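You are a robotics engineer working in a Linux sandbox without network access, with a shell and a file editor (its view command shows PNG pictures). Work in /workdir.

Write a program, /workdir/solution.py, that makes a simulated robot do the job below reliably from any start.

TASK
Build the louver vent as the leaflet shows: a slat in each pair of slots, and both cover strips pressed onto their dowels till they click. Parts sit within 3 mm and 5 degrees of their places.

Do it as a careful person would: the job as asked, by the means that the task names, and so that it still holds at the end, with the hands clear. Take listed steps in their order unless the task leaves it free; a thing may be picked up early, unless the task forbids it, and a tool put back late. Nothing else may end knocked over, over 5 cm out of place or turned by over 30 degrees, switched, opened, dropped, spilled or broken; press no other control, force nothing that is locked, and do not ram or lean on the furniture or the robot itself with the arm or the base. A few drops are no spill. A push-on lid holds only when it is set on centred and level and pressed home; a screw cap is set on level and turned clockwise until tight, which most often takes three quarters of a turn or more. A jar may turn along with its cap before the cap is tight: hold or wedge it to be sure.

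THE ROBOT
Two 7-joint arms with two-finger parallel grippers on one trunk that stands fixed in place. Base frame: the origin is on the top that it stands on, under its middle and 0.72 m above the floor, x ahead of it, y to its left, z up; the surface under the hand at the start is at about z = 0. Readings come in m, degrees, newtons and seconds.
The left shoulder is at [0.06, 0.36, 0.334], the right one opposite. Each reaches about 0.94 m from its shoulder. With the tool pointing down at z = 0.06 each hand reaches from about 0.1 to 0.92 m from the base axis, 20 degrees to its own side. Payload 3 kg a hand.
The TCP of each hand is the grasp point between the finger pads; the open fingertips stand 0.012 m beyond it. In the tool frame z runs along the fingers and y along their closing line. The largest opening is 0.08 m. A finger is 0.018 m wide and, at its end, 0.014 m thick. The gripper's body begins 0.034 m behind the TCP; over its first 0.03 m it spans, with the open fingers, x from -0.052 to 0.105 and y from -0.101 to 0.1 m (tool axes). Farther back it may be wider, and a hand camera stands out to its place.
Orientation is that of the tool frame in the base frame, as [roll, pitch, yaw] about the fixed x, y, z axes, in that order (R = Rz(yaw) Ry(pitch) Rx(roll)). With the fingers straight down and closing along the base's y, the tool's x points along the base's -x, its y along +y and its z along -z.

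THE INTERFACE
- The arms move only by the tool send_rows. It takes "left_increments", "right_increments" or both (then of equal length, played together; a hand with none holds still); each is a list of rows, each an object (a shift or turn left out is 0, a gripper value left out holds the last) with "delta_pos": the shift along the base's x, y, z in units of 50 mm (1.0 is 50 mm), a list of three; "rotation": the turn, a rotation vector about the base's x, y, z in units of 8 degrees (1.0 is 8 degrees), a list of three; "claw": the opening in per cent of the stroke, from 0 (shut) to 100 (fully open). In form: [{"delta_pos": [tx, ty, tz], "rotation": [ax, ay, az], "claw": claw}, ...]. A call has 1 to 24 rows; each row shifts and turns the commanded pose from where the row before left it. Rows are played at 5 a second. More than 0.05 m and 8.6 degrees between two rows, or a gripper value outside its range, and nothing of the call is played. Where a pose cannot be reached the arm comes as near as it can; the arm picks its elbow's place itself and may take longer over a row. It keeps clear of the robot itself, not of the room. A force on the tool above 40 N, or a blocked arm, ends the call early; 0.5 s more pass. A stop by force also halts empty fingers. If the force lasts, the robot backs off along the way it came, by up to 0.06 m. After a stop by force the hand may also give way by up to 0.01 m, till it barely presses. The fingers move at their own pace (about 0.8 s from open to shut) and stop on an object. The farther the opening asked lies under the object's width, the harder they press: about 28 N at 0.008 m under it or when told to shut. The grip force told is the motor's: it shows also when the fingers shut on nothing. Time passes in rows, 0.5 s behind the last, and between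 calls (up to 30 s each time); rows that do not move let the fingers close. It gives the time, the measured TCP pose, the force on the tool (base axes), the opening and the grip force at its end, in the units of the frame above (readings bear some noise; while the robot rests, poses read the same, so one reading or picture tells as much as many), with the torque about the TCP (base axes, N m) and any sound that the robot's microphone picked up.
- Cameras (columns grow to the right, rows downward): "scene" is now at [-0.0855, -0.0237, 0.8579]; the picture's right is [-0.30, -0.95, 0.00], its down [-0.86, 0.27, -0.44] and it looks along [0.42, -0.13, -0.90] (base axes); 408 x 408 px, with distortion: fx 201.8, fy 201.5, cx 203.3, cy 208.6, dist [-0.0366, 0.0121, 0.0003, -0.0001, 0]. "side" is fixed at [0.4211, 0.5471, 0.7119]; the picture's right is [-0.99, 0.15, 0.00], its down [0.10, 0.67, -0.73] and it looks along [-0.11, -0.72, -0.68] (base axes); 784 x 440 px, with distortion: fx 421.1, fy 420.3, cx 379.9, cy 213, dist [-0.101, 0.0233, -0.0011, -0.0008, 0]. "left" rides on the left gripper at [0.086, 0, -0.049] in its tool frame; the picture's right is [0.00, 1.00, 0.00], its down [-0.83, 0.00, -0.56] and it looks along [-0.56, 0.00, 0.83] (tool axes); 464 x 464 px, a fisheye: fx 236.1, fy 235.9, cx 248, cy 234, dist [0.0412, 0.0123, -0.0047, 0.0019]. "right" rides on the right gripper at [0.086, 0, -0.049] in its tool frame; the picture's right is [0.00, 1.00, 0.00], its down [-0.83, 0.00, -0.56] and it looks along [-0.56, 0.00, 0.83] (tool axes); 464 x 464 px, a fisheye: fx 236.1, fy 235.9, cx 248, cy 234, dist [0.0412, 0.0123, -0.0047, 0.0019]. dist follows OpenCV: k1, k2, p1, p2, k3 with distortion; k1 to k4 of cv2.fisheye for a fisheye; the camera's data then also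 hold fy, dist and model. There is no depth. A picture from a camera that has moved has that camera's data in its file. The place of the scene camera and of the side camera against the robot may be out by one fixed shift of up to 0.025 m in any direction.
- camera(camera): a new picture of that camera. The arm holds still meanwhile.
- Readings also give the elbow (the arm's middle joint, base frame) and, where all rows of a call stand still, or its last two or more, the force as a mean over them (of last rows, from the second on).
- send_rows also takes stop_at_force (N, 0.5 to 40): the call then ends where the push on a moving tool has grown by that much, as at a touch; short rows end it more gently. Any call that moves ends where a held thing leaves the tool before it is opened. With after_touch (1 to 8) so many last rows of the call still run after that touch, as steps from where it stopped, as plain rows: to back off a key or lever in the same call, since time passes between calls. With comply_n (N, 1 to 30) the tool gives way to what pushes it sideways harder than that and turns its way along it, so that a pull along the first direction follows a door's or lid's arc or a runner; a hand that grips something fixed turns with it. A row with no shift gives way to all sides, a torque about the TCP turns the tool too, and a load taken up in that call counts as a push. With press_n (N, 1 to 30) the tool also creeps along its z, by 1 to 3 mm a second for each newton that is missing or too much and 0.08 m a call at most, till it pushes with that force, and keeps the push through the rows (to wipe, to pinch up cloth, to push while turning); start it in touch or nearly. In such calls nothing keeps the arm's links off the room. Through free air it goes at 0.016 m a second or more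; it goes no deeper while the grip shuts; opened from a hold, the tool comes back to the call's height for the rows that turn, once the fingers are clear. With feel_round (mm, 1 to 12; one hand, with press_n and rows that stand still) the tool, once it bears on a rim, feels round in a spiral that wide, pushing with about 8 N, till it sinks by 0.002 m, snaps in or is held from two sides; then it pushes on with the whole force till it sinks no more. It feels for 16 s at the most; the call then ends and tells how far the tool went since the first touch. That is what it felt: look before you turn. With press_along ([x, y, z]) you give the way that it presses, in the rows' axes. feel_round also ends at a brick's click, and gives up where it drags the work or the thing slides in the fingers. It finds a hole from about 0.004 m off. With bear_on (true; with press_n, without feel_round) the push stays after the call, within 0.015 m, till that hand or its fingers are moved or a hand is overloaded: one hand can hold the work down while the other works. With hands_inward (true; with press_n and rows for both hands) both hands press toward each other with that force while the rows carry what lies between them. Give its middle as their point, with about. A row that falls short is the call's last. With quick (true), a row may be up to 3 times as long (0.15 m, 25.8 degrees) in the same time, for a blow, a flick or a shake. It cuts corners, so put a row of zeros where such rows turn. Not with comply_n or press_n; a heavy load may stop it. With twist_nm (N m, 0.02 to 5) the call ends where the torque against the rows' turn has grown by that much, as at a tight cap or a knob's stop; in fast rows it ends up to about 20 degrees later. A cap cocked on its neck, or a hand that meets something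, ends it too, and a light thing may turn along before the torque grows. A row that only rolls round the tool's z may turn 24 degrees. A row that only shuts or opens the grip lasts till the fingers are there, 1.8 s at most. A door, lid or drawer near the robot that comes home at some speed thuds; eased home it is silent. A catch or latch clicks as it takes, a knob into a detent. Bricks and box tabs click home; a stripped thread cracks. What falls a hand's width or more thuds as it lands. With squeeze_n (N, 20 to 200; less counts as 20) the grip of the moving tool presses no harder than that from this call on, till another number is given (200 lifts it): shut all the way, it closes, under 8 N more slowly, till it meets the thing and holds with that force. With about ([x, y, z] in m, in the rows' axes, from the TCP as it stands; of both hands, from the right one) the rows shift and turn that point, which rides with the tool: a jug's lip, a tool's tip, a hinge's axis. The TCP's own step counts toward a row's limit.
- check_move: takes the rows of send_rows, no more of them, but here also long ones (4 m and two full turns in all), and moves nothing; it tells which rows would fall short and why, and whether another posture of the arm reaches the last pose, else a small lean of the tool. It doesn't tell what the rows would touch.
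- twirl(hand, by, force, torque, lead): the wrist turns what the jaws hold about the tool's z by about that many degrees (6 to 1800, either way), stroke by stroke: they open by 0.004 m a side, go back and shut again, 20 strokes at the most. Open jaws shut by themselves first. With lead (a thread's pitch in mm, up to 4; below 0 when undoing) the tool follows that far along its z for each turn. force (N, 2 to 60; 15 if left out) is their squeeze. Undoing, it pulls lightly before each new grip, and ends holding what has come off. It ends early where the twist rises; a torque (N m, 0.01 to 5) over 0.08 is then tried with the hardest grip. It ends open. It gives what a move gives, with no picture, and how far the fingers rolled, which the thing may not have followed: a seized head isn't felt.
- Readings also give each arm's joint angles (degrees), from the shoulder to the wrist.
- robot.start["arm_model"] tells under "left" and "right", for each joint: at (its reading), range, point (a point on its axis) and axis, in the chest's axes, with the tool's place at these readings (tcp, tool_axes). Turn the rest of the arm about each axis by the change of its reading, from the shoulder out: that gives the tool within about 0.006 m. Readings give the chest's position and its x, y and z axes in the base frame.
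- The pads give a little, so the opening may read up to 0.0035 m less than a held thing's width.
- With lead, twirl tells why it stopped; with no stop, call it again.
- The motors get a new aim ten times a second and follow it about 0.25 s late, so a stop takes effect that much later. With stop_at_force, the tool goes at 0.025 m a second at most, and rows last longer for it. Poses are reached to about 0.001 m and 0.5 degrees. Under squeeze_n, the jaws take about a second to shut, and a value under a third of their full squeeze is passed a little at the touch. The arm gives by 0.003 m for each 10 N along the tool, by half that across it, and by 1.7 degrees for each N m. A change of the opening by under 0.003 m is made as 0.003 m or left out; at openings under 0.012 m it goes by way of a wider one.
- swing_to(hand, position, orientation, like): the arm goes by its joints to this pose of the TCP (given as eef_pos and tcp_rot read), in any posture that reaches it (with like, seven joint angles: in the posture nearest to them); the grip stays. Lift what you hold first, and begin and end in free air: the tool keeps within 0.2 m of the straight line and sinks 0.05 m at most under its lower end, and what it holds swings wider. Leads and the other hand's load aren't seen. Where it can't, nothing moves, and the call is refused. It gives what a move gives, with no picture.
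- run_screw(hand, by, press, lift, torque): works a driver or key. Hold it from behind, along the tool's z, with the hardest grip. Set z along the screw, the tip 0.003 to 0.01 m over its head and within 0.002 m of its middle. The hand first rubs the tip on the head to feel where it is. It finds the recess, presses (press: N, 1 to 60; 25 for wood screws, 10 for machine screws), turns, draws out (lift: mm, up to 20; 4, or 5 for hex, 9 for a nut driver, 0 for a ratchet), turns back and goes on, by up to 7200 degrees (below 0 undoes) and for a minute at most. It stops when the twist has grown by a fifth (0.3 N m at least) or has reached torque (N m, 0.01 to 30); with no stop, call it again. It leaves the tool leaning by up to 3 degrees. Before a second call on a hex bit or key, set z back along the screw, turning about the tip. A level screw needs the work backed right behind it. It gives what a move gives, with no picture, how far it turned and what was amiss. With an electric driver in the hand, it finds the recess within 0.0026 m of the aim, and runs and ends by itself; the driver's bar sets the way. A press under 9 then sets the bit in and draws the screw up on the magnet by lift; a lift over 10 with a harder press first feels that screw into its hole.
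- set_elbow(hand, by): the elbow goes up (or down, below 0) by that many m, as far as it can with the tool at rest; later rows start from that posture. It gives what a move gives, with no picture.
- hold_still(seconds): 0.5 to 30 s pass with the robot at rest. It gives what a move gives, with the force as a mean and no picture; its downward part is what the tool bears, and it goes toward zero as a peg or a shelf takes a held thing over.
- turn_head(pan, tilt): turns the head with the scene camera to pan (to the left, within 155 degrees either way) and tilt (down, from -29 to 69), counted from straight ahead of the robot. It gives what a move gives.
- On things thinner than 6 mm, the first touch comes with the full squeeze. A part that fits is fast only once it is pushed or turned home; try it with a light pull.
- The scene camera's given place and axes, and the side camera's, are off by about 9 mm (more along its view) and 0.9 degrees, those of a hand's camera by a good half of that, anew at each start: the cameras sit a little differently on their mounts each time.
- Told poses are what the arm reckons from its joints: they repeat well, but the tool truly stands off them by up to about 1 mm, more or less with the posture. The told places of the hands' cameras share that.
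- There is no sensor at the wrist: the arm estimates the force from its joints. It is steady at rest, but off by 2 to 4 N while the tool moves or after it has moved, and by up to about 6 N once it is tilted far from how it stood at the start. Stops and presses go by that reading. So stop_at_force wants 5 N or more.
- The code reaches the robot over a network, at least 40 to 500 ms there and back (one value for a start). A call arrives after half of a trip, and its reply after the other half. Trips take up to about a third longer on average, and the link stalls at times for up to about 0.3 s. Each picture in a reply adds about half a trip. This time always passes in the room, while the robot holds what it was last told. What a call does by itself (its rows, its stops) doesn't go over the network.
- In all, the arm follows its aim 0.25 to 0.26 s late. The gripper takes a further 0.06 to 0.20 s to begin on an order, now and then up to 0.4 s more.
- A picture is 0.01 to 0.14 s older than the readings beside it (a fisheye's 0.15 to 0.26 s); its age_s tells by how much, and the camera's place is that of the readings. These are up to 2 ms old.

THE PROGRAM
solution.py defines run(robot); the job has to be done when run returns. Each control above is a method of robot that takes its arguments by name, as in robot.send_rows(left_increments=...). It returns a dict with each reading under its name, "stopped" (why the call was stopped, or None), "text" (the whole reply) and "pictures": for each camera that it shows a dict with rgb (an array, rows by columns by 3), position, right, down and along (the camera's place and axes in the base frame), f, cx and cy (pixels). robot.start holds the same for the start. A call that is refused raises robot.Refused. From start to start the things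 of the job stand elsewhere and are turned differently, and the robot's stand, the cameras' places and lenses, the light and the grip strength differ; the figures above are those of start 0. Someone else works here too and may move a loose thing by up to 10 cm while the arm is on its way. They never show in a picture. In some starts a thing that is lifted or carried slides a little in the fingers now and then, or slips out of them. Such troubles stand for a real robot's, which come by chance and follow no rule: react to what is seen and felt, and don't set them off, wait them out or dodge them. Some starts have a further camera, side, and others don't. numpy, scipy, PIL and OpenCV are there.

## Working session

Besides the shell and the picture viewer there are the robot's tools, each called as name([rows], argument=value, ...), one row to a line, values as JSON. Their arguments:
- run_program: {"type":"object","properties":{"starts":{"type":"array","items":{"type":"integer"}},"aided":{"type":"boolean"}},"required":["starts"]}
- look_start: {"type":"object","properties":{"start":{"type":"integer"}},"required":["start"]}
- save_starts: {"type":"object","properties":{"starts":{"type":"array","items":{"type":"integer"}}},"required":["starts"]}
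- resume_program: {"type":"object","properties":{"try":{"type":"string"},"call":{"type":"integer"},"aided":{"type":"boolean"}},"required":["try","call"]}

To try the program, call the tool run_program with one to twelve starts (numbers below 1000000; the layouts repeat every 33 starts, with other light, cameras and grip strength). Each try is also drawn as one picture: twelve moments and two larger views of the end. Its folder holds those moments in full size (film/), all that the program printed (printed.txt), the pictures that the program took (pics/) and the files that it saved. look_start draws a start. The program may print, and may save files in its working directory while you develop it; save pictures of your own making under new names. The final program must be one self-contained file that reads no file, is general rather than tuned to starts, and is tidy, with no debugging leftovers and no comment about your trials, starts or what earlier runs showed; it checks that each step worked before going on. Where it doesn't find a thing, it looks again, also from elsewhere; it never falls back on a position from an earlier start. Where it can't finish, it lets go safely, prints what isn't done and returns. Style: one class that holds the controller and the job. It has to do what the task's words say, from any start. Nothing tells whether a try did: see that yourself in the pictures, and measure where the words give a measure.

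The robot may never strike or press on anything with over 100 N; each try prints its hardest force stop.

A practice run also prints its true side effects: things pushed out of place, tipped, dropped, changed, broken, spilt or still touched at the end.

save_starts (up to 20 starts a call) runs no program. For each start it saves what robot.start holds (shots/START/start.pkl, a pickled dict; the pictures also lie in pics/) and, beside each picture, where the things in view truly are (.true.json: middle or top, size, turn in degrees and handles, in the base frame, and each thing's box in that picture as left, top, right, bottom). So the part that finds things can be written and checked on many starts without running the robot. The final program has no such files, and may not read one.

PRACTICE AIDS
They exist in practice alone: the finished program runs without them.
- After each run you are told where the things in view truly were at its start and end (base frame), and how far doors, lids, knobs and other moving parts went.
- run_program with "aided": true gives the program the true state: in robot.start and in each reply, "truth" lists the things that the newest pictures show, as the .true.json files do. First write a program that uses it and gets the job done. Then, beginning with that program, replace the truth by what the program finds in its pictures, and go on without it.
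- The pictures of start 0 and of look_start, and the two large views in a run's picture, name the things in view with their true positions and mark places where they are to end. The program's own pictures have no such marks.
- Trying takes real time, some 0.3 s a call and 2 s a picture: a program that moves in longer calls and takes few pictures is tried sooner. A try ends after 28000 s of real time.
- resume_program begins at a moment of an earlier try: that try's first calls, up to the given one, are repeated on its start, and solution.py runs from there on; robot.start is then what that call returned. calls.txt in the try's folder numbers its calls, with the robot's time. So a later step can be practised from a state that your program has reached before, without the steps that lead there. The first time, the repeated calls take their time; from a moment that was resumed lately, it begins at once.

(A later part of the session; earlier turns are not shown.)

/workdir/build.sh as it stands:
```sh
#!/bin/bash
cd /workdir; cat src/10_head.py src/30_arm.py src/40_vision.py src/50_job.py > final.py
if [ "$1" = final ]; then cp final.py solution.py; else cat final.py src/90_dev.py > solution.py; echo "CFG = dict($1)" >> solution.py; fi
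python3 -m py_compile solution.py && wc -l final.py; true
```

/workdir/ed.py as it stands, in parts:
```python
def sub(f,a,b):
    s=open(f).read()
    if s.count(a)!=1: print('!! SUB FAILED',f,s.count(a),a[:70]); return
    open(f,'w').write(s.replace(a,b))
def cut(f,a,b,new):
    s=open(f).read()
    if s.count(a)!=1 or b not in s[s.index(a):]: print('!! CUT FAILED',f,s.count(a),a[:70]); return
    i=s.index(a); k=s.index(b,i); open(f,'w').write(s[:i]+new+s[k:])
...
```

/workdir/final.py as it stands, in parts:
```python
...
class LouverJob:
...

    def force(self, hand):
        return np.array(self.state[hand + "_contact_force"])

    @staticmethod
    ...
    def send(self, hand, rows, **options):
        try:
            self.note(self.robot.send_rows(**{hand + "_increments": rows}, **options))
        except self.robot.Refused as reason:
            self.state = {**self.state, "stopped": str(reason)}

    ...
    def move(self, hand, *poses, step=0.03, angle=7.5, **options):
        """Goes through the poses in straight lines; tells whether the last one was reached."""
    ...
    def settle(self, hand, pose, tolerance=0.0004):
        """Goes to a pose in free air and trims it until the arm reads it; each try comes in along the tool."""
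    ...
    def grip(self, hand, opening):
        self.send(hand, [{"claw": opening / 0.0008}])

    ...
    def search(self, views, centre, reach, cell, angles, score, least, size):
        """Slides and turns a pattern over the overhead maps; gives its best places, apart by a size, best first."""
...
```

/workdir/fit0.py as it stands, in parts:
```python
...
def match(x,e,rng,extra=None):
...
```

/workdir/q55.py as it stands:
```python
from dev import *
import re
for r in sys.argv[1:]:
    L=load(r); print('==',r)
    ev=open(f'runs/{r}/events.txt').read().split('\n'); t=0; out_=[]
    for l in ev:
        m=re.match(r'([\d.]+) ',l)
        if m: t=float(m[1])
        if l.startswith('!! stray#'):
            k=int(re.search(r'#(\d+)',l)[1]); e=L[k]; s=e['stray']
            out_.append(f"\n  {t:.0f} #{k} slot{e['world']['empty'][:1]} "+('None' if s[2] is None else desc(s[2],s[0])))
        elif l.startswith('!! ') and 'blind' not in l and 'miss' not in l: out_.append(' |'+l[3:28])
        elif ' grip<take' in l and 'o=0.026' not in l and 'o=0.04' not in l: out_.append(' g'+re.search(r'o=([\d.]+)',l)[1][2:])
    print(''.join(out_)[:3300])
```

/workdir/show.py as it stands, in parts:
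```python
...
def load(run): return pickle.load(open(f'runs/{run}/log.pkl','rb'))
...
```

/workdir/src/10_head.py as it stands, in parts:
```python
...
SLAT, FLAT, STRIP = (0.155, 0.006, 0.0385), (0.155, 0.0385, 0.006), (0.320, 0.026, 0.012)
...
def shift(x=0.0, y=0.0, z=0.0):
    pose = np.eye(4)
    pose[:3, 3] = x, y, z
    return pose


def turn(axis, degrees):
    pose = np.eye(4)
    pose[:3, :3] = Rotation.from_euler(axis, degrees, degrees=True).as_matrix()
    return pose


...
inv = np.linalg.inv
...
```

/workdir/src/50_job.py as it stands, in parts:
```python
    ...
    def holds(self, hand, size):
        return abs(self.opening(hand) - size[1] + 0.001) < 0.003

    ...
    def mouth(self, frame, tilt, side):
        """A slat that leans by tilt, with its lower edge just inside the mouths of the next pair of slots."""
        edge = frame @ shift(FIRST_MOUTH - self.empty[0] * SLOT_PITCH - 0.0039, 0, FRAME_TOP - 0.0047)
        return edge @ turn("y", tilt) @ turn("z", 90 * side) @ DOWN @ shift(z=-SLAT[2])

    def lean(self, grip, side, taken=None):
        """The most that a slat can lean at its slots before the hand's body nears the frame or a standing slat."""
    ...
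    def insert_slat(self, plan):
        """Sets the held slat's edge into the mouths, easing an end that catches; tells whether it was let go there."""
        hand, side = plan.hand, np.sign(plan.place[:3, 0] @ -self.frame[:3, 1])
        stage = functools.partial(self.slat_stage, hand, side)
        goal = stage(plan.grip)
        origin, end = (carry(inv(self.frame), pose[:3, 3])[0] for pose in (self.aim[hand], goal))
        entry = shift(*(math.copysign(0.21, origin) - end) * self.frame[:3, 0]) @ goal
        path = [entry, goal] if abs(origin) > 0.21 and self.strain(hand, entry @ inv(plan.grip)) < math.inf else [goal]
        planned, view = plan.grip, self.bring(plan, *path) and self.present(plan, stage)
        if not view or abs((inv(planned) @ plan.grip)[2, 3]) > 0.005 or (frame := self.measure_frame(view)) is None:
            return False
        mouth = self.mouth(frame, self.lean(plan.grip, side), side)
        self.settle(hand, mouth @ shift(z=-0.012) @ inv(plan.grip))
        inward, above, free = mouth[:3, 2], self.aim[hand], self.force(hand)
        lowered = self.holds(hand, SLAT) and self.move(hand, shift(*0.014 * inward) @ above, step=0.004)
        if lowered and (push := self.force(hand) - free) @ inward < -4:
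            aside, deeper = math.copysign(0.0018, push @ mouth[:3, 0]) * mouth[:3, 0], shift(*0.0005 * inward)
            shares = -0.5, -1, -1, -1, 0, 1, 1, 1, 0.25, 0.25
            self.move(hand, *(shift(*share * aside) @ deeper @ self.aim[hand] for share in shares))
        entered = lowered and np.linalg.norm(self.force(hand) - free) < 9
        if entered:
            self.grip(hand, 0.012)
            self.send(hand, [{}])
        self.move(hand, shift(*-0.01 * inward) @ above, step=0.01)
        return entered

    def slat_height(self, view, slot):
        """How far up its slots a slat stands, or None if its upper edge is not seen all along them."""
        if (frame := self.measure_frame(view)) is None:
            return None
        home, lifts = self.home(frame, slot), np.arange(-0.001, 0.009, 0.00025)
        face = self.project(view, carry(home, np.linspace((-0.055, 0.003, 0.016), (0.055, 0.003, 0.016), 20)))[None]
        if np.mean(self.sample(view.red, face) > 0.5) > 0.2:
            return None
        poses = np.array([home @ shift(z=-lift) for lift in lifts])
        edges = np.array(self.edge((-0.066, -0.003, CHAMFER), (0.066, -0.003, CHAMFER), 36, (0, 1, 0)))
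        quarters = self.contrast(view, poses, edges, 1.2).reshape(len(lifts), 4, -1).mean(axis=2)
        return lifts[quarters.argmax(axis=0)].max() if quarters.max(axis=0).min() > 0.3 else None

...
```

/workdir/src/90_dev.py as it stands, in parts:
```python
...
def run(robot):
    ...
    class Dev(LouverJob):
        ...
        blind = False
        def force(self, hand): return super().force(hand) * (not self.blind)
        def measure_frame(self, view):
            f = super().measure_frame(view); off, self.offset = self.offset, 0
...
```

```bash
cd /workdir && rm -rf src_bak11 && cp -r src src_bak11 && sed -n 120,140p src/10_head.py && cat ed.py && cat > e1.py <<'E'
from ed import *
cut(J,'''        mouth = self.mouth(frame, self.lean(plan.grip, side), side)
        self.settle(hand, mouth @ shift(z=-0.012)''','''    def slat_height''','''        return self.enter_slots(plan, self.mouth(frame, self.lean(plan.grip, side), side))

    def enter_slots(self, plan, mouth):
        """Dips one end in, slides it to its slot's back and lowers the other; lets go unless an end is caught."""
        hand, corner = plan.hand, shift(-SLAT[0] / 2, 0, SLAT[2])
        dipped = mouth @ corner @ turn("y", 4) @ inv(corner)
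        above = dipped @ shift(0.0018, 0, -0.011)
        self.settle(hand, above @ inv(plan.grip))
        tool, free = inv(above) @ self.aim[hand], self.force(hand)
        steps = [dipped @ shift(x) for x in (0.0018, 0.0018, -0.0013, -0.0013)]
        steps += [mouth @ shift(x, 0, 0.0015) for x in (-0.0013, -0.0013, 0, 0)]
        lowered = self.holds(hand, SLAT) and self.move(hand, *(step @ tool for step in steps), step=0.003, angle=1.5)
        entered = lowered and np.linalg.norm((self.force(hand) - free) @ mouth[:3, 1:3]) < 7.5
        if entered:
            self.grip(hand, 0.012)
            self.send(hand, [{}])
        self.move(hand, mouth @ shift(z=-0.022) @ tool, step=0.01)
        return entered

''')
sub(J,'''"""Sets the held slat's edge into the mouths, easing an end that catches; tells whether it was let go there."""''','''"""Brings the held slat over its slots, measures both and sets it in; tells whether it was let go there."""''')
E
python3 e1.py; grep -n "def insert_slat" -A32 src/50_job.py | tail -36
```

```text
# Pitched and off-centre ones serve near a shoulder, and where only one end of a part stands out.
GRIPS = {
    SLAT: [(cost, turn("y", -pitch) @ shift(x, 0, -0.003))
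           for cost, x, pitch in ((0, 0, 0), (0.25, 0.01, 6), (0.5, 0.015, 12), (0.7, 0.02, 18), (1.2, 0.025, 24),
                                  (0.9, 0, -10), (4, -0.03, -8), (5, -0.05, -16), (6, 0.05, 16))],
    FLAT: [(cost + abs(pitch) / 25 + abs(roll) / 20,
            turn("y", -pitch) @ shift(side * x, 0, 0.007 - 0.00032 * abs(roll))
            @ turn("x", roll) @ shift(z=-FLAT[2] / 2))
           for cost, x in ((0, 0.05), (0.2, 0.058), (0.4, 0.066), (0, 0.012), (0, 0.032))
           for side, pitch, roll in itertools.product((-1, 1), (0, 15, -15), (0, 10, -10, 18, -18))],
    STRIP: [(abs(x - 0.05) * 15 + abs(pitch) / 25, turn("y", -pitch) @ shift(-x, 0, 0.0015 + 0.00016 * abs(pitch)))
            for x in (0.035, 0.05, 0.07, 0.085, 0.1) for pitch in (0, 10, 20, -10) if x > 0.04 or pitch > 0],
    SPOT: [(abs(x) * 30 + abs(pitch) / 25, turn("y", -pitch) @ shift(z=FINGERTIP) @ turn("z", yaw) @ shift(x))
           for x in (0, -0.025, 0.025) for yaw in (0, 90) for pitch in (0, 15)],
}
# How wide the fingers open for a part, and from how far the hand looks at it before it grips.
OPENING, HOVER = {SLAT: 0.026, FLAT: 0.047, STRIP: 0.034, SPOT: 0.0}, {SLAT: 0.04, FLAT: 0.06, STRIP: 0.06}
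def sub(f,a,b):
    s=open(f).read()
    if s.count(a)!=1: print('!! SUB FAILED',f,s.count(a),a[:70]); return
    open(f,'w').write(s.replace(a,b))
def cut(f,a,b,new):
    s=open(f).read()
    if s.count(a)!=1 or b not in s[s.index(a):]: print('!! CUT FAILED',f,s.count(a),a[:70]); return
    i=s.index(a); k=s.index(b,i); open(f,'w').write(s[:i]+new+s[k:])
H,A,V,J,D=['/workdir/src/'+n+'.py' for n in ('10_head','30_arm','40_vision','50_job','90_dev')]
591:    def insert_slat(self, plan):
592-        """Brings the held slat over its slots, measures both and sets it in; tells whether it was let go there."""
593-        hand, side = plan.hand, np.sign(plan.place[:3, 0] @ -self.frame[:3, 1])
594-        stage = functools.partial(self.slat_stage, hand, side)
595-        goal = stage(plan.grip)
596-        origin, end = (carry(inv(self.frame), pose[:3, 3])[0] for pose in (self.aim[hand], goal))
597-        entry = shift(*(math.copysign(0.21, origin) - end) * self.frame[:3, 0]) @ goal
598-        path = [entry, goal] if abs(origin) > 0.21 and self.strain(hand, entry @ inv(plan.grip)) < math.inf else [goal]
599-        planned, view = plan.grip, self.bring(plan, *path) and self.present(plan, stage)
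600-        if not view or abs((inv(planned) @ plan.grip)[2, 3]) > 0.005 or (frame := self.measure_frame(view)) is None:
601-            return False
602-        return self.enter_slots(plan, self.mouth(frame, self.lean(plan.grip, side), side))
603-
604-    def enter_slots(self, plan, mouth):
605-        """Dips one end in, slides it to its slot's back and lowers the other; lets go unless an end is caught."""
606-        hand, corner = plan.hand, shift(-SLAT[0] / 2, 0, SLAT[2])
607-        dipped = mouth @ corner @ turn("y", 4) @ inv(corner)
608-        above = dipped @ shift(0.0018, 0, -0.011)
609-        self.settle(hand, above @ inv(plan.grip))
610-        tool, free = inv(above) @ self.aim[hand], self.force(hand)
611-        steps = [dipped @ shift(x) for x in (0.0018, 0.0018, -0.0013, -0.0013)]
612-        steps += [mouth @ shift(x, 0, 0.0015) for x in (-0.0013, -0.0013, 0, 0)]
613-        lowered = self.holds(hand, SLAT) and self.move(hand, *(step @ tool for step in steps), step=0.003, angle=1.5)
614-        entered = lowered and np.linalg.norm((self.force(hand) - free) @ mouth[:3, 1:3]) < 7.5
615-        if entered:
616-            self.grip(hand, 0.012)
617-            self.send(hand, [{}])
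618-        self.move(hand, mouth @ shift(z=-0.022) @ tool, step=0.01)
619-        return entered
620-
621-    def slat_height(self, view, slot):
622-        """How far up its slots a slat stands, or None if its upper edge is not seen all along them."""
623-        if (frame := self.measure_frame(view)) is None:
```

```bash
cd /workdir && cat > q57.py <<'E'
import re,glob,sys,numpy as np
from scipy.spatial.transform import Rotation as R
np.set_printoptions(suppress=True,precision=1,linewidth=200)
def P(l):
    m=re.findall(r'\[([-\d., ]+)\]',l); return [np.array(eval(x)) for x in m[:4]]
rows=[]; ALL='all' in sys.argv
for f in sorted(sum((glob.glob(f'runs/{p}*/events.txt') for p in sys.argv[1:]),[])):
    A=open(f).read().split('\n')
    I=[i for i,l in enumerate(A) if re.match(r'[\d.]+ \S+ [lr] \[',l)]
    for n,(i,k) in enumerate(zip(I,I[1:])):
        a,b=A[i],A[k]
        if 'settle<enter_slots' in a and ' move<enter_slots' in b:
            pa,pb=P(a),P(b); M=R.from_euler('xyz',pb[1],degrees=True).as_matrix()
            F=(pb[2]-pa[2])@M
            nxt=[]
            for l in A[k+1:k+40]:
                if '<fetch' in l or 'look_round' in l: break
                nxt.append(l)
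            t='\n'.join(nxt)
            rot=(R.from_euler('xyz',pa[1],degrees=True).inv()*R.from_euler('xyz',pb[1],degrees=True)).as_rotvec(degrees=True)
            d=(pb[0]-pa[0])@M
            res=('WEDGE ' if 'slat_is_home x' in t else '')+('ABORT ' if 'insert_slat x' in t else '')+('PUSH ' if t.count('look#')>1 else '')+('STOP ' if 'stopped' in b else '')
            forced=[l for l in A[max(i-14,0):k+3] if 'forced miss' in l]
            off=np.hypot(*map(float,re.search(r'\[(.*)\]',forced[0]).group(1).split()))*np.sign(float(re.search(r'\[(.*)\]',forced[0]).group(1).split()[1])) if forced else 0
            rows.append((f.split('/')[1],a.split()[0],a.split()[2],F,d,rot,pb[3][5],res,round(off,1)))
print(len(rows))
F=np.array([r[3] for r in rows]); print('mean',F.mean(0),'sd',F.std(0)); print('yz',np.histogram(np.hypot(F[:,1],F[:,2]),[0,1,2,3,4,5,6,7,8,10,50])[0])
for r in rows:
    if ALL or r[7] or np.hypot(*r[3][1:])>5: print(*r[:3],'F',r[3],'d',r[4],'rot',r[5],'q6',r[6],'off',r[8],r[7])
E
./build.sh 'miss=0.7,off=(0.0005,0.002),limit=1200,seed=3'
```

```text
1476 final.py
```

run_program(starts=[100,103,105,108,120,122])

```text
start 100: the program ran to its end; ended at 529 s after 376 calls; force stops 0; side effects: none; picture: runs/048_start100/film.png
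truly, at the start (base frame, m): louver slat middle [0.462, 0.498, 0.031], turned -88.0 degrees; louver slat middle [0.463, 0.458, 0.031], turned -88.0 degrees; louver slat middle [0.464, 0.418, 0.031], turned -88.0 degrees; louver slat middle [0.465, 0.378, 0.031], turned -88.0 degrees; louver slat middle [0.32, -0.186, 0.031], turned -91.0 degrees; louver slat middle [0.319, -0.226, 0.031], turned -91.0 degrees; louver slat middle [0.319, -0.266, 0.031], turned -91.0 degrees; louver slat middle [0.318, -0.306, 0.031], turned -91.0 degrees; louver slat middle [0.317, -0.346, 0.031], turned -91.0 degrees; cover strip middle [0.157, -0.021, 0.006], turned -77.0 degrees; cover strip middle [0.249, 0.073, 0.006], turned -85.0 degrees; slat stand middle [0.464, 0.438, 0.012], turned 2.0 degrees; leaflet middle [0.692, 0.199, 0.133], turned -90.0 degrees; spring clamp middle [0.751, 0.536, 0.012], turned -98.0 degrees; folding rule middle [0.73, -0.4, 0.017], turned -80.0 degrees; slat stand middle [0.319, -0.266, 0.012], turned -1.0 degrees
truly, at the end (base frame, m): louver slat middle [0.445, 0.183, 0.02], turned -90.0 degrees; louver slat middle [0.445, 0.155, 0.02], turned -90.0 degrees; louver slat middle [0.445, 0.127, 0.02], turned -90.0 degrees; louver slat middle [0.445, 0.099, 0.02], turned -90.0 degrees; louver slat middle [0.446, -0.041, 0.02], turned -90.0 degrees; louver slat middle [0.445, -0.013, 0.02], turned -90.0 degrees; louver slat middle [0.445, 0.015, 0.02], turned -90.0 degrees; louver slat middle [0.445, 0.043, 0.02], turned -90.0 degrees; louver slat middle [0.445, 0.071, 0.02], turned -90.0 degrees; cover strip middle [0.362, 0.07, 0.042], turned -90.0 degrees; cover strip middle [0.528, 0.07, 0.042], turned -90.0 degrees
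empty [] covers 2 forced 0 412s take x

start 103: the program ran to its end; ended at 568 s after 424 calls; force stops 0; side effects: none; picture: runs/048_start103/film.png
truly, at the start (base frame, m): louver slat middle [0.486, 0.457, 0.031], turned -90.0 degrees; louver slat middle [0.486, 0.417, 0.031], turned -90.0 degrees; louver slat middle [0.486, 0.377, 0.031], turned -90.0 degrees; louver slat middle [0.486, 0.337, 0.031], turned -90.0 degrees; louver slat middle [0.349, -0.263, 0.031], turned -116.0 degrees; louver slat middle [0.332, -0.299, 0.031], turned -116.0 degrees; louver slat middle [0.314, -0.335, 0.031], turned -116.0 degrees; louver slat middle [0.297, -0.371, 0.031], turned -116.0 degrees; louver slat middle [0.28, -0.407, 0.031], turned -116.0 degrees; cover strip middle [0.135, 0.073, 0.006], turned 68.0 degrees; cover strip middle [0.251, 0.025, 0.006], turned -93.0 degrees; leaflet middle [0.687, 0.097, 0.133], turned -87.0 degrees; slat stand middle [0.314, -0.335, 0.012], turned -26.0 degrees; slat stand middle [0.486, 0.397, 0.012], turned 0.0 degrees; folding rule middle [0.73, -0.45, 0.017], turned -80.0 degrees; spring clamp middle [0.751, 0.486, 0.012], turned -98.0 degrees
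truly, at the end (base frame, m): louver slat middle [0.444, 0.077, 0.02], turned -90.0 degrees; louver slat middle [0.445, 0.049, 0.02], turned -90.0 degrees; louver slat middle [0.444, 0.021, 0.02], turned -90.0 degrees; louver slat middle [0.444, -0.007, 0.02], turned -90.0 degrees; louver slat middle [0.445, -0.091, 0.02], turned -90.0 degrees; louver slat middle [0.445, -0.063, 0.02], turned -90.0 degrees; louver slat middle [0.445, -0.035, 0.02], turned -90.0 degrees; louver slat middle [0.444, 0.105, 0.02], turned -90.0 degrees; louver slat middle [0.445, 0.133, 0.02], turned -90.0 degrees; cover strip middle [0.362, 0.021, 0.042], turned 90.0 degrees; cover strip middle [0.528, 0.021, 0.042], turned -90.0 degrees
empty [] covers 2 forced 0 342s swing failed left [ 0.28  -0.406  0.125]; 345s swing failed left [ 0.28  -0.406  0.125]; 345s travel x; 373s swing failed left [ 0.281 -0.405  0.125]; 376s swing failed left [ 0.281 -0.405  0.125]; 376s travel x

start 105: the program ran to its end; ended at 509 s after 384 calls; force stops 0; side effects: none; picture: runs/048_start105/film.png
truly, at the start (base frame, m): louver slat middle [0.512, 0.385, 0.031], turned -117.0 degrees; louver slat middle [0.494, 0.349, 0.031], turned -117.0 degrees; louver slat middle [0.476, 0.314, 0.031], turned -117.0 degrees; louver slat middle [0.458, 0.278, 0.031], turned -117.0 degrees; louver slat middle [0.477, -0.334, 0.031], turned -116.0 degrees; louver slat middle [0.459, -0.37, 0.031], turned -116.0 degrees; louver slat middle [0.441, -0.406, 0.031], turned -116.0 degrees; louver slat middle [0.424, -0.442, 0.031], turned -116.0 degrees; louver slat middle [0.406, -0.478, 0.031], turned -116.0 degrees; cover strip middle [0.15, 0.097, 0.006], turned 76.0 degrees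; cover strip middle [0.242, -0.147, 0.006], turned -93.0 degrees; louver frame middle [0.445, -0.03, 0.023], turned -90.0 degrees; slat stand middle [0.441, -0.406, 0.012], turned -26.0 degrees; slat stand middle [0.485, 0.332, 0.012], turned -27.0 degrees; folding rule middle [0.73, -0.5, 0.017], turned -80.0 degrees; leaflet middle [0.723, -0.118, 0.133], turned -91.0 degrees
truly, at the end (base frame, m): louver slat middle [0.445, 0.027, 0.02], turned -90.0 degrees; louver slat middle [0.445, -0.001, 0.02], turned -90.0 degrees; louver slat middle [0.446, -0.029, 0.02], turned -90.0 degrees; louver slat middle [0.446, -0.085, 0.02], turned -90.0 degrees; louver slat middle [0.446, -0.141, 0.02], turned -90.0 degrees; louver slat middle [0.445, -0.113, 0.02], turned -90.0 degrees; louver slat middle [0.446, -0.057, 0.02], turned -90.0 degrees; louver slat middle [0.445, 0.055, 0.02], turned -90.0 degrees; louver slat middle [0.445, 0.083, 0.02], turned -90.0 degrees; cover strip middle [0.363, -0.029, 0.042], turned 90.0 degrees; cover strip middle [0.529, -0.029, 0.042], turned -90.0 degrees
empty [] covers 2 forced 0

start 108: the program ran to its end; ended at 568 s after 437 calls; force stops 0; side effects: none; picture: runs/048_start108/film.png
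truly, at the start (base frame, m): louver slat middle [0.335, 0.276, 0.031], turned -103.0 degrees; louver slat middle [0.326, 0.237, 0.031], turned -103.0 degrees; louver slat middle [0.318, 0.198, 0.031], turned -103.0 degrees; louver slat middle [0.309, 0.159, 0.031], turned -103.0 degrees; louver slat middle [0.344, -0.431, 0.031], turned -75.0 degrees; louver slat middle [0.354, -0.47, 0.031], turned -75.0 degrees; louver slat middle [0.364, -0.508, 0.031], turned -75.0 degrees; louver slat middle [0.374, -0.547, 0.031], turned -75.0 degrees; louver slat middle [0.385, -0.586, 0.031], turned -75.0 degrees; cover strip middle [0.113, -0.142, 0.006], turned 96.0 degrees; cover strip middle [0.265, -0.198, 0.006], turned -95.0 degrees; leaflet middle [0.714, -0.11, 0.133], turned -91.0 degrees; slat stand middle [0.364, -0.508, 0.012], turned 15.0 degrees; louver frame middle [0.445, -0.13, 0.023], turned -90.0 degrees
truly, at the end (base frame, m): louver slat middle [0.446, -0.129, 0.02], turned -90.0 degrees; louver slat middle [0.445, -0.157, 0.02], turned -90.0 degrees; louver slat middle [0.445, -0.185, 0.02], turned -90.0 degrees; louver slat middle [0.445, -0.213, 0.02], turned -90.0 degrees; louver slat middle [0.445, -0.017, 0.02], turned -90.0 degrees; louver slat middle [0.445, -0.045, 0.02], turned -90.0 degrees; louver slat middle [0.445, -0.073, 0.02], turned -90.0 degrees; louver slat middle [0.446, -0.101, 0.02], turned -90.0 degrees; louver slat middle [0.446, -0.241, 0.02], turned -90.0 degrees; cover strip middle [0.363, -0.129, 0.042], turned 90.0 degrees; cover strip middle [0.529, -0.129, 0.042], turned -90.0 degrees
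empty [] covers 2 forced 0 305s insert_slat x

start 120: the program ran to its end; ended at 751 s after 566 calls; force stops 0; side effects: none; picture: runs/048_start120/film.png
truly, at the start (base frame, m): louver slat middle [0.434, 0.395, 0.031], turned -74.0 degrees; louver slat middle [0.445, 0.357, 0.031], turned -74.0 degrees; louver slat middle [0.456, 0.318, 0.031], turned -74.0 degrees; louver slat middle [0.467, 0.28, 0.031], turned -74.0 degrees; louver slat middle [0.416, -0.32, 0.031], turned -77.0 degrees; louver slat middle [0.425, -0.359, 0.031], turned -77.0 degrees; louver slat middle [0.433, -0.398, 0.031], turned -77.0 degrees; louver slat middle [0.442, -0.437, 0.031], turned -77.0 degrees; louver slat middle [0.45, -0.476, 0.031], turned -77.0 degrees; cover strip middle [0.137, 0.027, 0.006], turned -103.0 degrees; cover strip middle [0.28, -0.056, 0.006], turned -93.0 degrees; leaflet middle [0.704, -0.002, 0.133], turned -91.0 degrees; slat stand middle [0.433, -0.398, 0.012], turned 13.0 degrees; louver frame middle [0.445, -0.03, 0.023], turned -90.0 degrees; slat stand middle [0.45, 0.338, 0.012], turned 16.0 degrees; folding rule middle [0.73, -0.5, 0.017], turned -80.0 degrees
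truly, at the end (base frame, m): louver slat middle [0.445, 0.083, 0.02], turned -90.0 degrees; louver slat middle [0.444, 0.055, 0.02], turned -90.0 degrees; louver slat middle [0.445, -0.029, 0.02], turned -90.0 degrees; louver slat middle [0.444, -0.085, 0.02], turned -90.0 degrees; louver slat middle [0.445, -0.141, 0.02], turned -90.0 degrees; louver slat middle [0.445, -0.113, 0.02], turned -90.0 degrees; louver slat middle [0.444, -0.057, 0.02], turned -90.0 degrees; louver slat middle [0.444, 0.027, 0.02], turned -90.0 degrees; louver slat middle [0.444, -0.001, 0.02], turned -90.0 degrees; cover strip middle [0.528, -0.029, 0.042], turned -90.0 degrees; cover strip middle [0.362, -0.029, 0.042], turned -90.0 degrees
empty [] covers 2 forced 0 118s insert_slat x; 466s slat_is_home x; 517s insert_slat x; 520s SLIP; 520s sweep x; 565s hand_over x

start 122: the program ran to its end; ended at 617 s after 381 calls; force stops 0; side effects: none; picture: runs/048_start122/film.png
truly, at the start (base frame, m): louver slat middle [0.449, 0.447, 0.031], turned -81.0 degrees; louver slat middle [0.455, 0.408, 0.031], turned -81.0 degrees; louver slat middle [0.461, 0.368, 0.031], turned -81.0 degrees; louver slat middle [0.468, 0.329, 0.031], turned -81.0 degrees; louver slat middle [0.552, -0.279, 0.031], turned -116.0 degrees; louver slat middle [0.535, -0.315, 0.031], turned -116.0 degrees; louver slat middle [0.518, -0.351, 0.031], turned -116.0 degrees; louver slat middle [0.5, -0.387, 0.031], turned -116.0 degrees; louver slat middle [0.483, -0.423, 0.031], turned -116.0 degrees; cover strip middle [0.12, 0.001, 0.006], turned -79.0 degrees; cover strip middle [0.275, 0.091, 0.006], turned -90.0 degrees; slat stand middle [0.518, -0.351, 0.012], turned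 -26.0 degrees; leaflet middle [0.701, 0.081, 0.133], turned -83.0 degrees; folding rule middle [0.73, -0.45, 0.017], turned -80.0 degrees; louver frame middle [0.445, 0.02, 0.023], turned -90.0 degrees; slat stand middle [0.458, 0.388, 0.012], turned 9.0 degrees
truly, at the end (base frame, m): louver slat middle [0.445, 0.133, 0.02], turned -90.0 degrees; louver slat middle [0.445, 0.105, 0.02], turned -90.0 degrees; louver slat middle [0.445, 0.077, 0.02], turned -90.0 degrees; louver slat middle [0.445, 0.049, 0.02], turned -90.0 degrees; louver slat middle [0.445, -0.091, 0.02], turned -90.0 degrees; louver slat middle [0.445, -0.063, 0.02], turned -90.0 degrees; louver slat middle [0.446, -0.035, 0.02], turned -90.0 degrees; louver slat middle [0.446, -0.007, 0.02], turned -90.0 degrees; louver slat middle [0.445, 0.021, 0.02], turned -90.0 degrees; cover strip middle [0.362, 0.02, 0.042], turned -90.0 degrees; cover strip middle [0.528, 0.021, 0.042], turned -90.0 degrees
empty [] covers 2 forced 0
```

```bash
cd /workdir && python3 q57.py 048 all | cut -c5-; python3 q55.py 048_start120 048_start103 048_start108| cut -c1-250
```

```text
 [-0.6 -0.1 -1. ] sd [1.9 1.4 1.8]
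15 20 12  6  2  0  0  1  1  0]
start100 85.4 l F [-1.7  1.6  0.5] d [ 1.2 -0.2 18. ] rot [ 0.1 -3.8 -0.1] q6 67 off -1.5 
start100 118.0 l F [-2.5  0.5 -1.5] d [ 1.2  0.3 17.4] rot [-0.3 -3.9 -0.1] q6 62 off -0.6 
start100 154.7 l F [ 2.8 -0.7 -0.2] d [ 2.4  0.2 18.4] rot [ 0.  -3.9 -0. ] q6 61 off 1.9 
start100 192.1 l F [ 0.6 -2.4 -1.9] d [ 0.9 -0.5 17.5] rot [ 0.1 -4.1 -0.4] q6 58 off 0 
start100 231.4 l F [ 0.4 -3.  -1.8] d [ 2.1 -0.8 18. ] rot [ 0.2 -3.9  0.1] q6 55 off 1.2 
start100 269.8 l F [-0.5 -3.1 -0.8] d [ 0.4 -0.9 17.6] rot [ 0.2 -4.1 -0.3] q6 56 off -1.3 
start100 307.1 l F [-0.4  0.1  0.8] d [ 1.1 -0.1 18.2] rot [ 0.2 -3.6 -0.2] q6 54 off -0.9 
start100 345.1 l F [ 0.3 -1.7 -1.6] d [ 1.9 -0.  17.1] rot [-0.3 -4.1  0.1] q6 52 off 1.1 
start100 384.2 l F [-1.  -0.5 -0.2] d [ 0.9  0.1 18.3] rot [ 0.  -3.6 -0.1] q6 51 off 0 
start103 79.0 l F [-2.   0.1 -0.2] d [ 0.6  0.3 17.5] rot [-0.1 -3.9  0. ] q6 71 off -1.5 
start103 112.3 l F [ 1.4 -0.7 -3.3] d [ 1.6 -0.2 17.2] rot [ 0.1 -4.  -0.1] q6 67 off 1.7 
start103 150.7 l F [-1.1  2.4  0.5] d [ 0.8  0.3 18.2] rot [ 0.3 -4.   0.2] q6 64 off -0.8 
start103 189.4 l F [-2.5 -1.5 -0.5] d [ 0.9  0.2 17.6] rot [ 0.  -4.1  0.1] q6 66 off -1.9 
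start103 222.3 l F [-2.7 -0.7  1.2] d [ 0.6  0.3 17.6] rot [ 0.1 -4.2  0.1] q6 63 off -1.5 
start103 258.4 l F [-0.4 -1.2 -1.7] d [ 1.8 -0.7 17.6] rot [-0.1 -3.9  0. ] q6 62 off 0 
start103 293.9 l F [1.1 1.9 2. ] d [ 1.7 -0.2 17.6] rot [ 0.3 -3.5  0.1] q6 59 off 0 
start103 332.3 l F [-0.6  0.2 -0.8] d [ 1.9 -0.7 17.6] rot [ 0.2 -4.2 -0.3] q6 52 off 0 
start103 447.3 l F [ 3.1  2.4 -2.7] d [ 0.1 -0.5 15.6] rot [ 0.1 -4.2 -0.1] q6 50 off -1.0 
start105 86.1 r F [-1.5 -0.4  0. ] d [ 1.3  0.  17.5] rot [ 0.4 -3.8 -0.1] q6 24 off 0 
start105 119.2 r F [-3.1 -0.6 -1.6] d [ 2.3  0.3 17.3] rot [ 0.3 -3.8  0.1] q6 21 off 0 
start105 158.7 r F [ 0.8 -0.4 -1.4] d [ 1.3  0.1 16.8] rot [-0.  -3.4 -0.2] q6 -1 off 1.2 
start105 192.9 r F [0.6 1.  0.7] d [ 1.9 -0.3 18. ] rot [-0.  -4.2 -0.1] q6 12 off 0 
start105 232.7 r F [-2.2  1.8 -1.7] d [ 1.9 -0.1 17.9] rot [-0.2 -3.7 -0.1] q6 -3 off 0 
start105 276.9 l F [-0.7 -1.  -2.4] d [ 1.8 -0.5 18.3] rot [-0.  -3.9  0.1] q6 66 off 0 
start105 312.8 l F [-3.7  0.4 -0.1] d [ 1.9 -0.5 18.7] rot [ 0.2 -4.2  0. ] q6 64 off 0 
start105 354.0 r F [-3.   1.1  0.3] d [ 0.6 -0.  17.4] rot [ 0.3 -3.8 -0. ] q6 8 off -1.0 
start105 390.4 r F [ 0.6  0.  -0.2] d [ 2.3  0.1 17.1] rot [ 0.  -3.7  0.2] q6 8 off 1.1 
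start108 76.3 r F [-1.3  0.2  0.5] d [ 1.7  0.4 18.1] rot [ 0.1 -4.   0.1] q6 28 off -0.9 
start108 112.0 r F [-1.7  0.1 -1.3] d [ 1.2  0.4 18.1] rot [ 0.2 -4.1 -0.3] q6 10 off 0 
start108 151.8 r F [-3.8  2.5 -1.2] d [ 0.2 -0.1 17.5] rot [-0.3 -4.   0.2] q6 7 off -1.6 
start108 188.3 r F [-1.  -2.   0.9] d [ 1.3  0.7 18.5] rot [ 0.2 -4.   0. ] q6 4 off -0.6 
start108 228.0 r F [ 1.  -1.4 -1.8] d [ 1.4  0.5 18. ] rot [ 0.2 -3.7  0.2] q6 2 off 0 
start108 264.7 r F [-1.6  1.9 -0.3] d [ 1.2  0.2 17.7] rot [ 0.4 -4.1  0.3] q6 18 off -0.7 
start108 300.7 r F [ 4.9  0.6 -8.3] d [ 0.8  1.1 15. ] rot [ 0.5 -3.7 -0.2] q6 23 off 1.6 ABORT 
start108 380.2 r F [ 3.7 -1.   1.3] d [ 0.9  0.2 17.3] rot [ 0.3 -3.7  0.4] q6 21 off 1.5 
start108 416.3 r F [-3.  -0.5 -0.9] d [-0.5 -0.1 17.5] rot [ 0.4 -4.   0.3] q6 20 off -1.1 
start108 452.9 r F [-2.8 -1.3 -0.8] d [-0.7 -0.1 16.4] rot [-0. -4.  0.] q6 21 off -1.9 
start120 76.0 l F [-2.8 -1.   1. ] d [ 0.8  0.5 17.5] rot [-0.2 -4.1  0.1] q6 79 off 0 
start120 113.6 r F [-1.8  2.1 -7.5] d [ 0.1  0.1 15.1] rot [-0.3 -3.8 -0.2] q6 23 off 1.8 ABORT 
start120 203.3 r F [ 1.2  1.2 -1.5] d [ 1.9 -0.1 17.6] rot [-0.2 -3.9  0. ] q6 24 off 1.8 
start120 236.9 r F [ 0.7 -1.1 -4.3] d [ 1.5  0.3 17.8] rot [-0.1 -3.8  0.1] q6 2 off 1.0 
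start120 273.6 r F [-0.3  1.2 -0.8] d [ 1.3 -0.1 18.2] rot [-0.3 -3.9 -0.2] q6 17 off 0 
start120 307.3 r F [ 3.  -0.5 -2.6] d [ 2.3  0.6 18.6] rot [ 0.3 -3.3  0. ] q6 -1 off 1.6 
start120 343.5 r F [ 0.6 -1.2  0.4] d [ 2.4  0.2 18.1] rot [-0.1 -3.8  0.1] q6 11 off 0 
start120 380.1 r F [0.4 0.2 0.9] d [ 1.8 -0.1 17.6] rot [ 0.1 -3.9 -0.4] q6 11 off 0 
start120 419.8 l F [-1.4 -1.6 -1. ] d [ 1.1 -0.1 18.4] rot [ 0.3 -4.1  0.4] q6 60 off -1.2 
start120 457.6 l F [-0.9 -0.2 -4.1] d [ 1.   0.4 15.4] rot [ 0.1 -4.3 -0.3] q6 60 off 1.9 WEDGE 
start120 643.7 r F [-0.9 -0.8  0.1] d [-3.9 -0.5 15.9] rot [-0.3 -3.8 -0.1] q6 40 off 0 
start122 107.1 r F [ 1.   1.4 -0.6] d [ 2.  -0.3 16.8] rot [ 0.  -4.  -0.2] q6 20 off 1.1 
start122 155.6 r F [ 0.3  1.8 -1.5] d [ 1.5 -0.2 17.7] rot [-0.1 -3.6  0.1] q6 18 off 0.7 PUSH 
start122 210.5 r F [-0.2  0.8  0.1] d [ 1.8 -0.5 16.8] rot [-0.1 -4.   0.1] q6 16 off 0 
start122 249.3 r F [-1.1  0.3 -0.8] d [ 1.4  0.6 17.7] rot [ 0.4 -3.7 -0. ] q6 13 off 0.5 
start122 297.2 r F [-2.3 -0.6 -0.2] d [ 1.1 -0.2 17.7] rot [ 0.3 -4.5  0.1] q6 10 off -1.7 
start122 342.1 l F [-1.5 -0.7  0.3] d [ 0.7 -0.2 17.8] rot [ 0.1 -3.8  0.1] q6 61 off 0 
start122 387.3 l F [-3.3  1.2 -0.5] d [ 1.7  0.1 18.1] rot [ 0.6 -3.8  0. ] q6 60 off 0 
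start122 435.7 l F [-1.  -2.4 -2.1] d [ 1.5  0.1 18.3] rot [ 0.4 -3.8  0.2] q6 57 off 0 
start122 479.5 l F [-0.3 -2.2 -2. ] d [ 1.2  0.1 17.5] rot [ 0.1 -3.9 -0.1] q6 55 off 1.1 
== 048_start120
 g0053 g0053 |insert_slat x
  146 #20 slot[1] [427.0,-359.3,30.0] yaw13.0 pitch0.6 roll-84.5 g0053 g0053 g0053 g0053 g0053 g0053 g0053 g0053 |slat_is_home x
  484 #52 slot[8] [447.4,76.9,32.2] yaw-9.8 pitch15.2 roll40.9 g0067 |insert_slat x |SLIP |sweep x
  534 #56 slot[8] [456.2,61.4,30.5] yaw-26.9 pitch12.0 roll26.8 g0374 |hand_over x
  591 #60 slot[8] [358.3,-27.3,39.0] yaw89.4 pitch0.0 roll0.0 g0377 g0252 g0252
== 048_start103
 g0055 g0055 g0055 g0055 g0055 g0055 g0055 g0055 |swing failed left [ 0.28  |['it found no way there;  |swing failed left [ 0.28  |['it found no way there;  |travel x |swing failed left [ 0.281 |['it found no way there;  |swing failed left [ 0.281 |[
  388 #42 slot[8] [279.1,-408.9,32.0] yaw-25.7 pitch0.7 roll84.4 g0055 g0253 g0253
== 048_start108
 g0054 g0054 g0052 g0054 g0054 g0054 g0052 |insert_slat x
  331 #35 slot[6] [362.3,-508.9,33.2] yaw14.7 pitch0.1 roll-86.8 g0052 g0054 g0052 g0254 g0252
```

```bash
cd /workdir && cat > e1.py <<'E'
from ed import *
cut(J,'''    def enter_slots(''','''    def slat_height''','''    def enter_slots(self, plan, mouth):
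        """Dips one end in, slides it to its slot's back and lowers the other; lets go unless an end is caught."""
        hand, corner = plan.hand, shift(-SLAT[0] / 2, 0, SLAT[2])
        # A dowel stands right behind the first slot, which leaves less room for the raised end.
        dip, aside = corner @ turn("y", 4) @ inv(corner), 0.0028 if self.empty[0] else 0.0019
        above = mouth @ shift(aside, 0, -0.011) @ dip
        self.settle(hand, above @ inv(plan.grip))
        tool, free = inv(above) @ self.aim[hand], self.load(hand)
        steps = [mouth @ shift(x) @ dip for x in (aside, aside, -0.0013, -0.0013)]
        steps += [mouth @ shift(x, 0, 0.0015) for x in (-0.0013, -0.0013, 0, 0)]
        lowered = self.holds(hand, SLAT) and self.move(hand, *(step @ tool for step in steps), step=0.003, angle=1.5)
        entered = lowered and (free - self.load(hand)) @ mouth[:3, 2] < 4.7
        if entered:
            self.grip(hand, 0.012)
            self.send(hand, [{}])
        self.move(hand, mouth @ shift(z=-0.022) @ tool, step=0.01)
        return entered

''')
sub(A,'''    def force(self, hand):
        return np.array(self.state[hand + "_contact_force"])
''','''    def load(self, hand):
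        """The force on the tool, as the mean of its reading and of what the arm's give along the tool shows."""
        return ((self.tool(hand) - self.aim[hand])[:3, 3] / 0.0003 + self.state[hand + "_contact_force"]) / 2
''')
sub(D,'''        def force(self, hand): return super().force(hand) * (not self.blind)
''','''        def load(self, hand):
            f = super().load(hand); events.append(f"      load {f @ self.tool(hand)[:3, 2]:.2f}"); return f * (not self.blind)
''')
E
python3 e1.py; grep -n "self.force(" src/*.py; python3 - <<'E'
s=open('/workdir/q57.py').read()
s=s.replace("rows.append((f.split('/')[1],a.split()[0],a.split()[2],F,d,rot,pb[3][5],res,round(off,1)))","L=[float(l.split()[1]) for l in A[i:k+2] if l.strip().startswith('load')]\n            rows.append((f.split('/')[1],a.split()[0],a.split()[2],F,d,rot,pb[3][5],res,round(off,1),round(L[0]-L[1],1) if len(L)>1 else np.nan))")
s=s.replace("if ALL or r[7] or np.hypot(*r[3][1:])>5: print(*r[:3],'F',r[3],'d',r[4],'rot',r[5],'q6',r[6],'off',r[8],r[7])","if ALL or r[7] or not r[9]<3: print(*r[:3],'F',r[3],'d',r[4],'q6',r[6],'off',r[8],'load',r[9],r[7])")
s=s.replace("for r in rows:\n    if ALL","print('load',np.histogram([r[9] for r in rows],[-9,-2,-1,0,1,2,3,4,5,6,8,50])[0])\nfor r in rows:\n    if ALL")
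open('/workdir/q57.py','w').write(s)
E
./build.sh 'miss=0.6,off=(0.001,0.0026),limit=1500,seed=4' && python3 lint.py
```

```text
1478 final.py
unknown attrs set() unused methods {'__init__', 'run'}
unused top [] long 0
```

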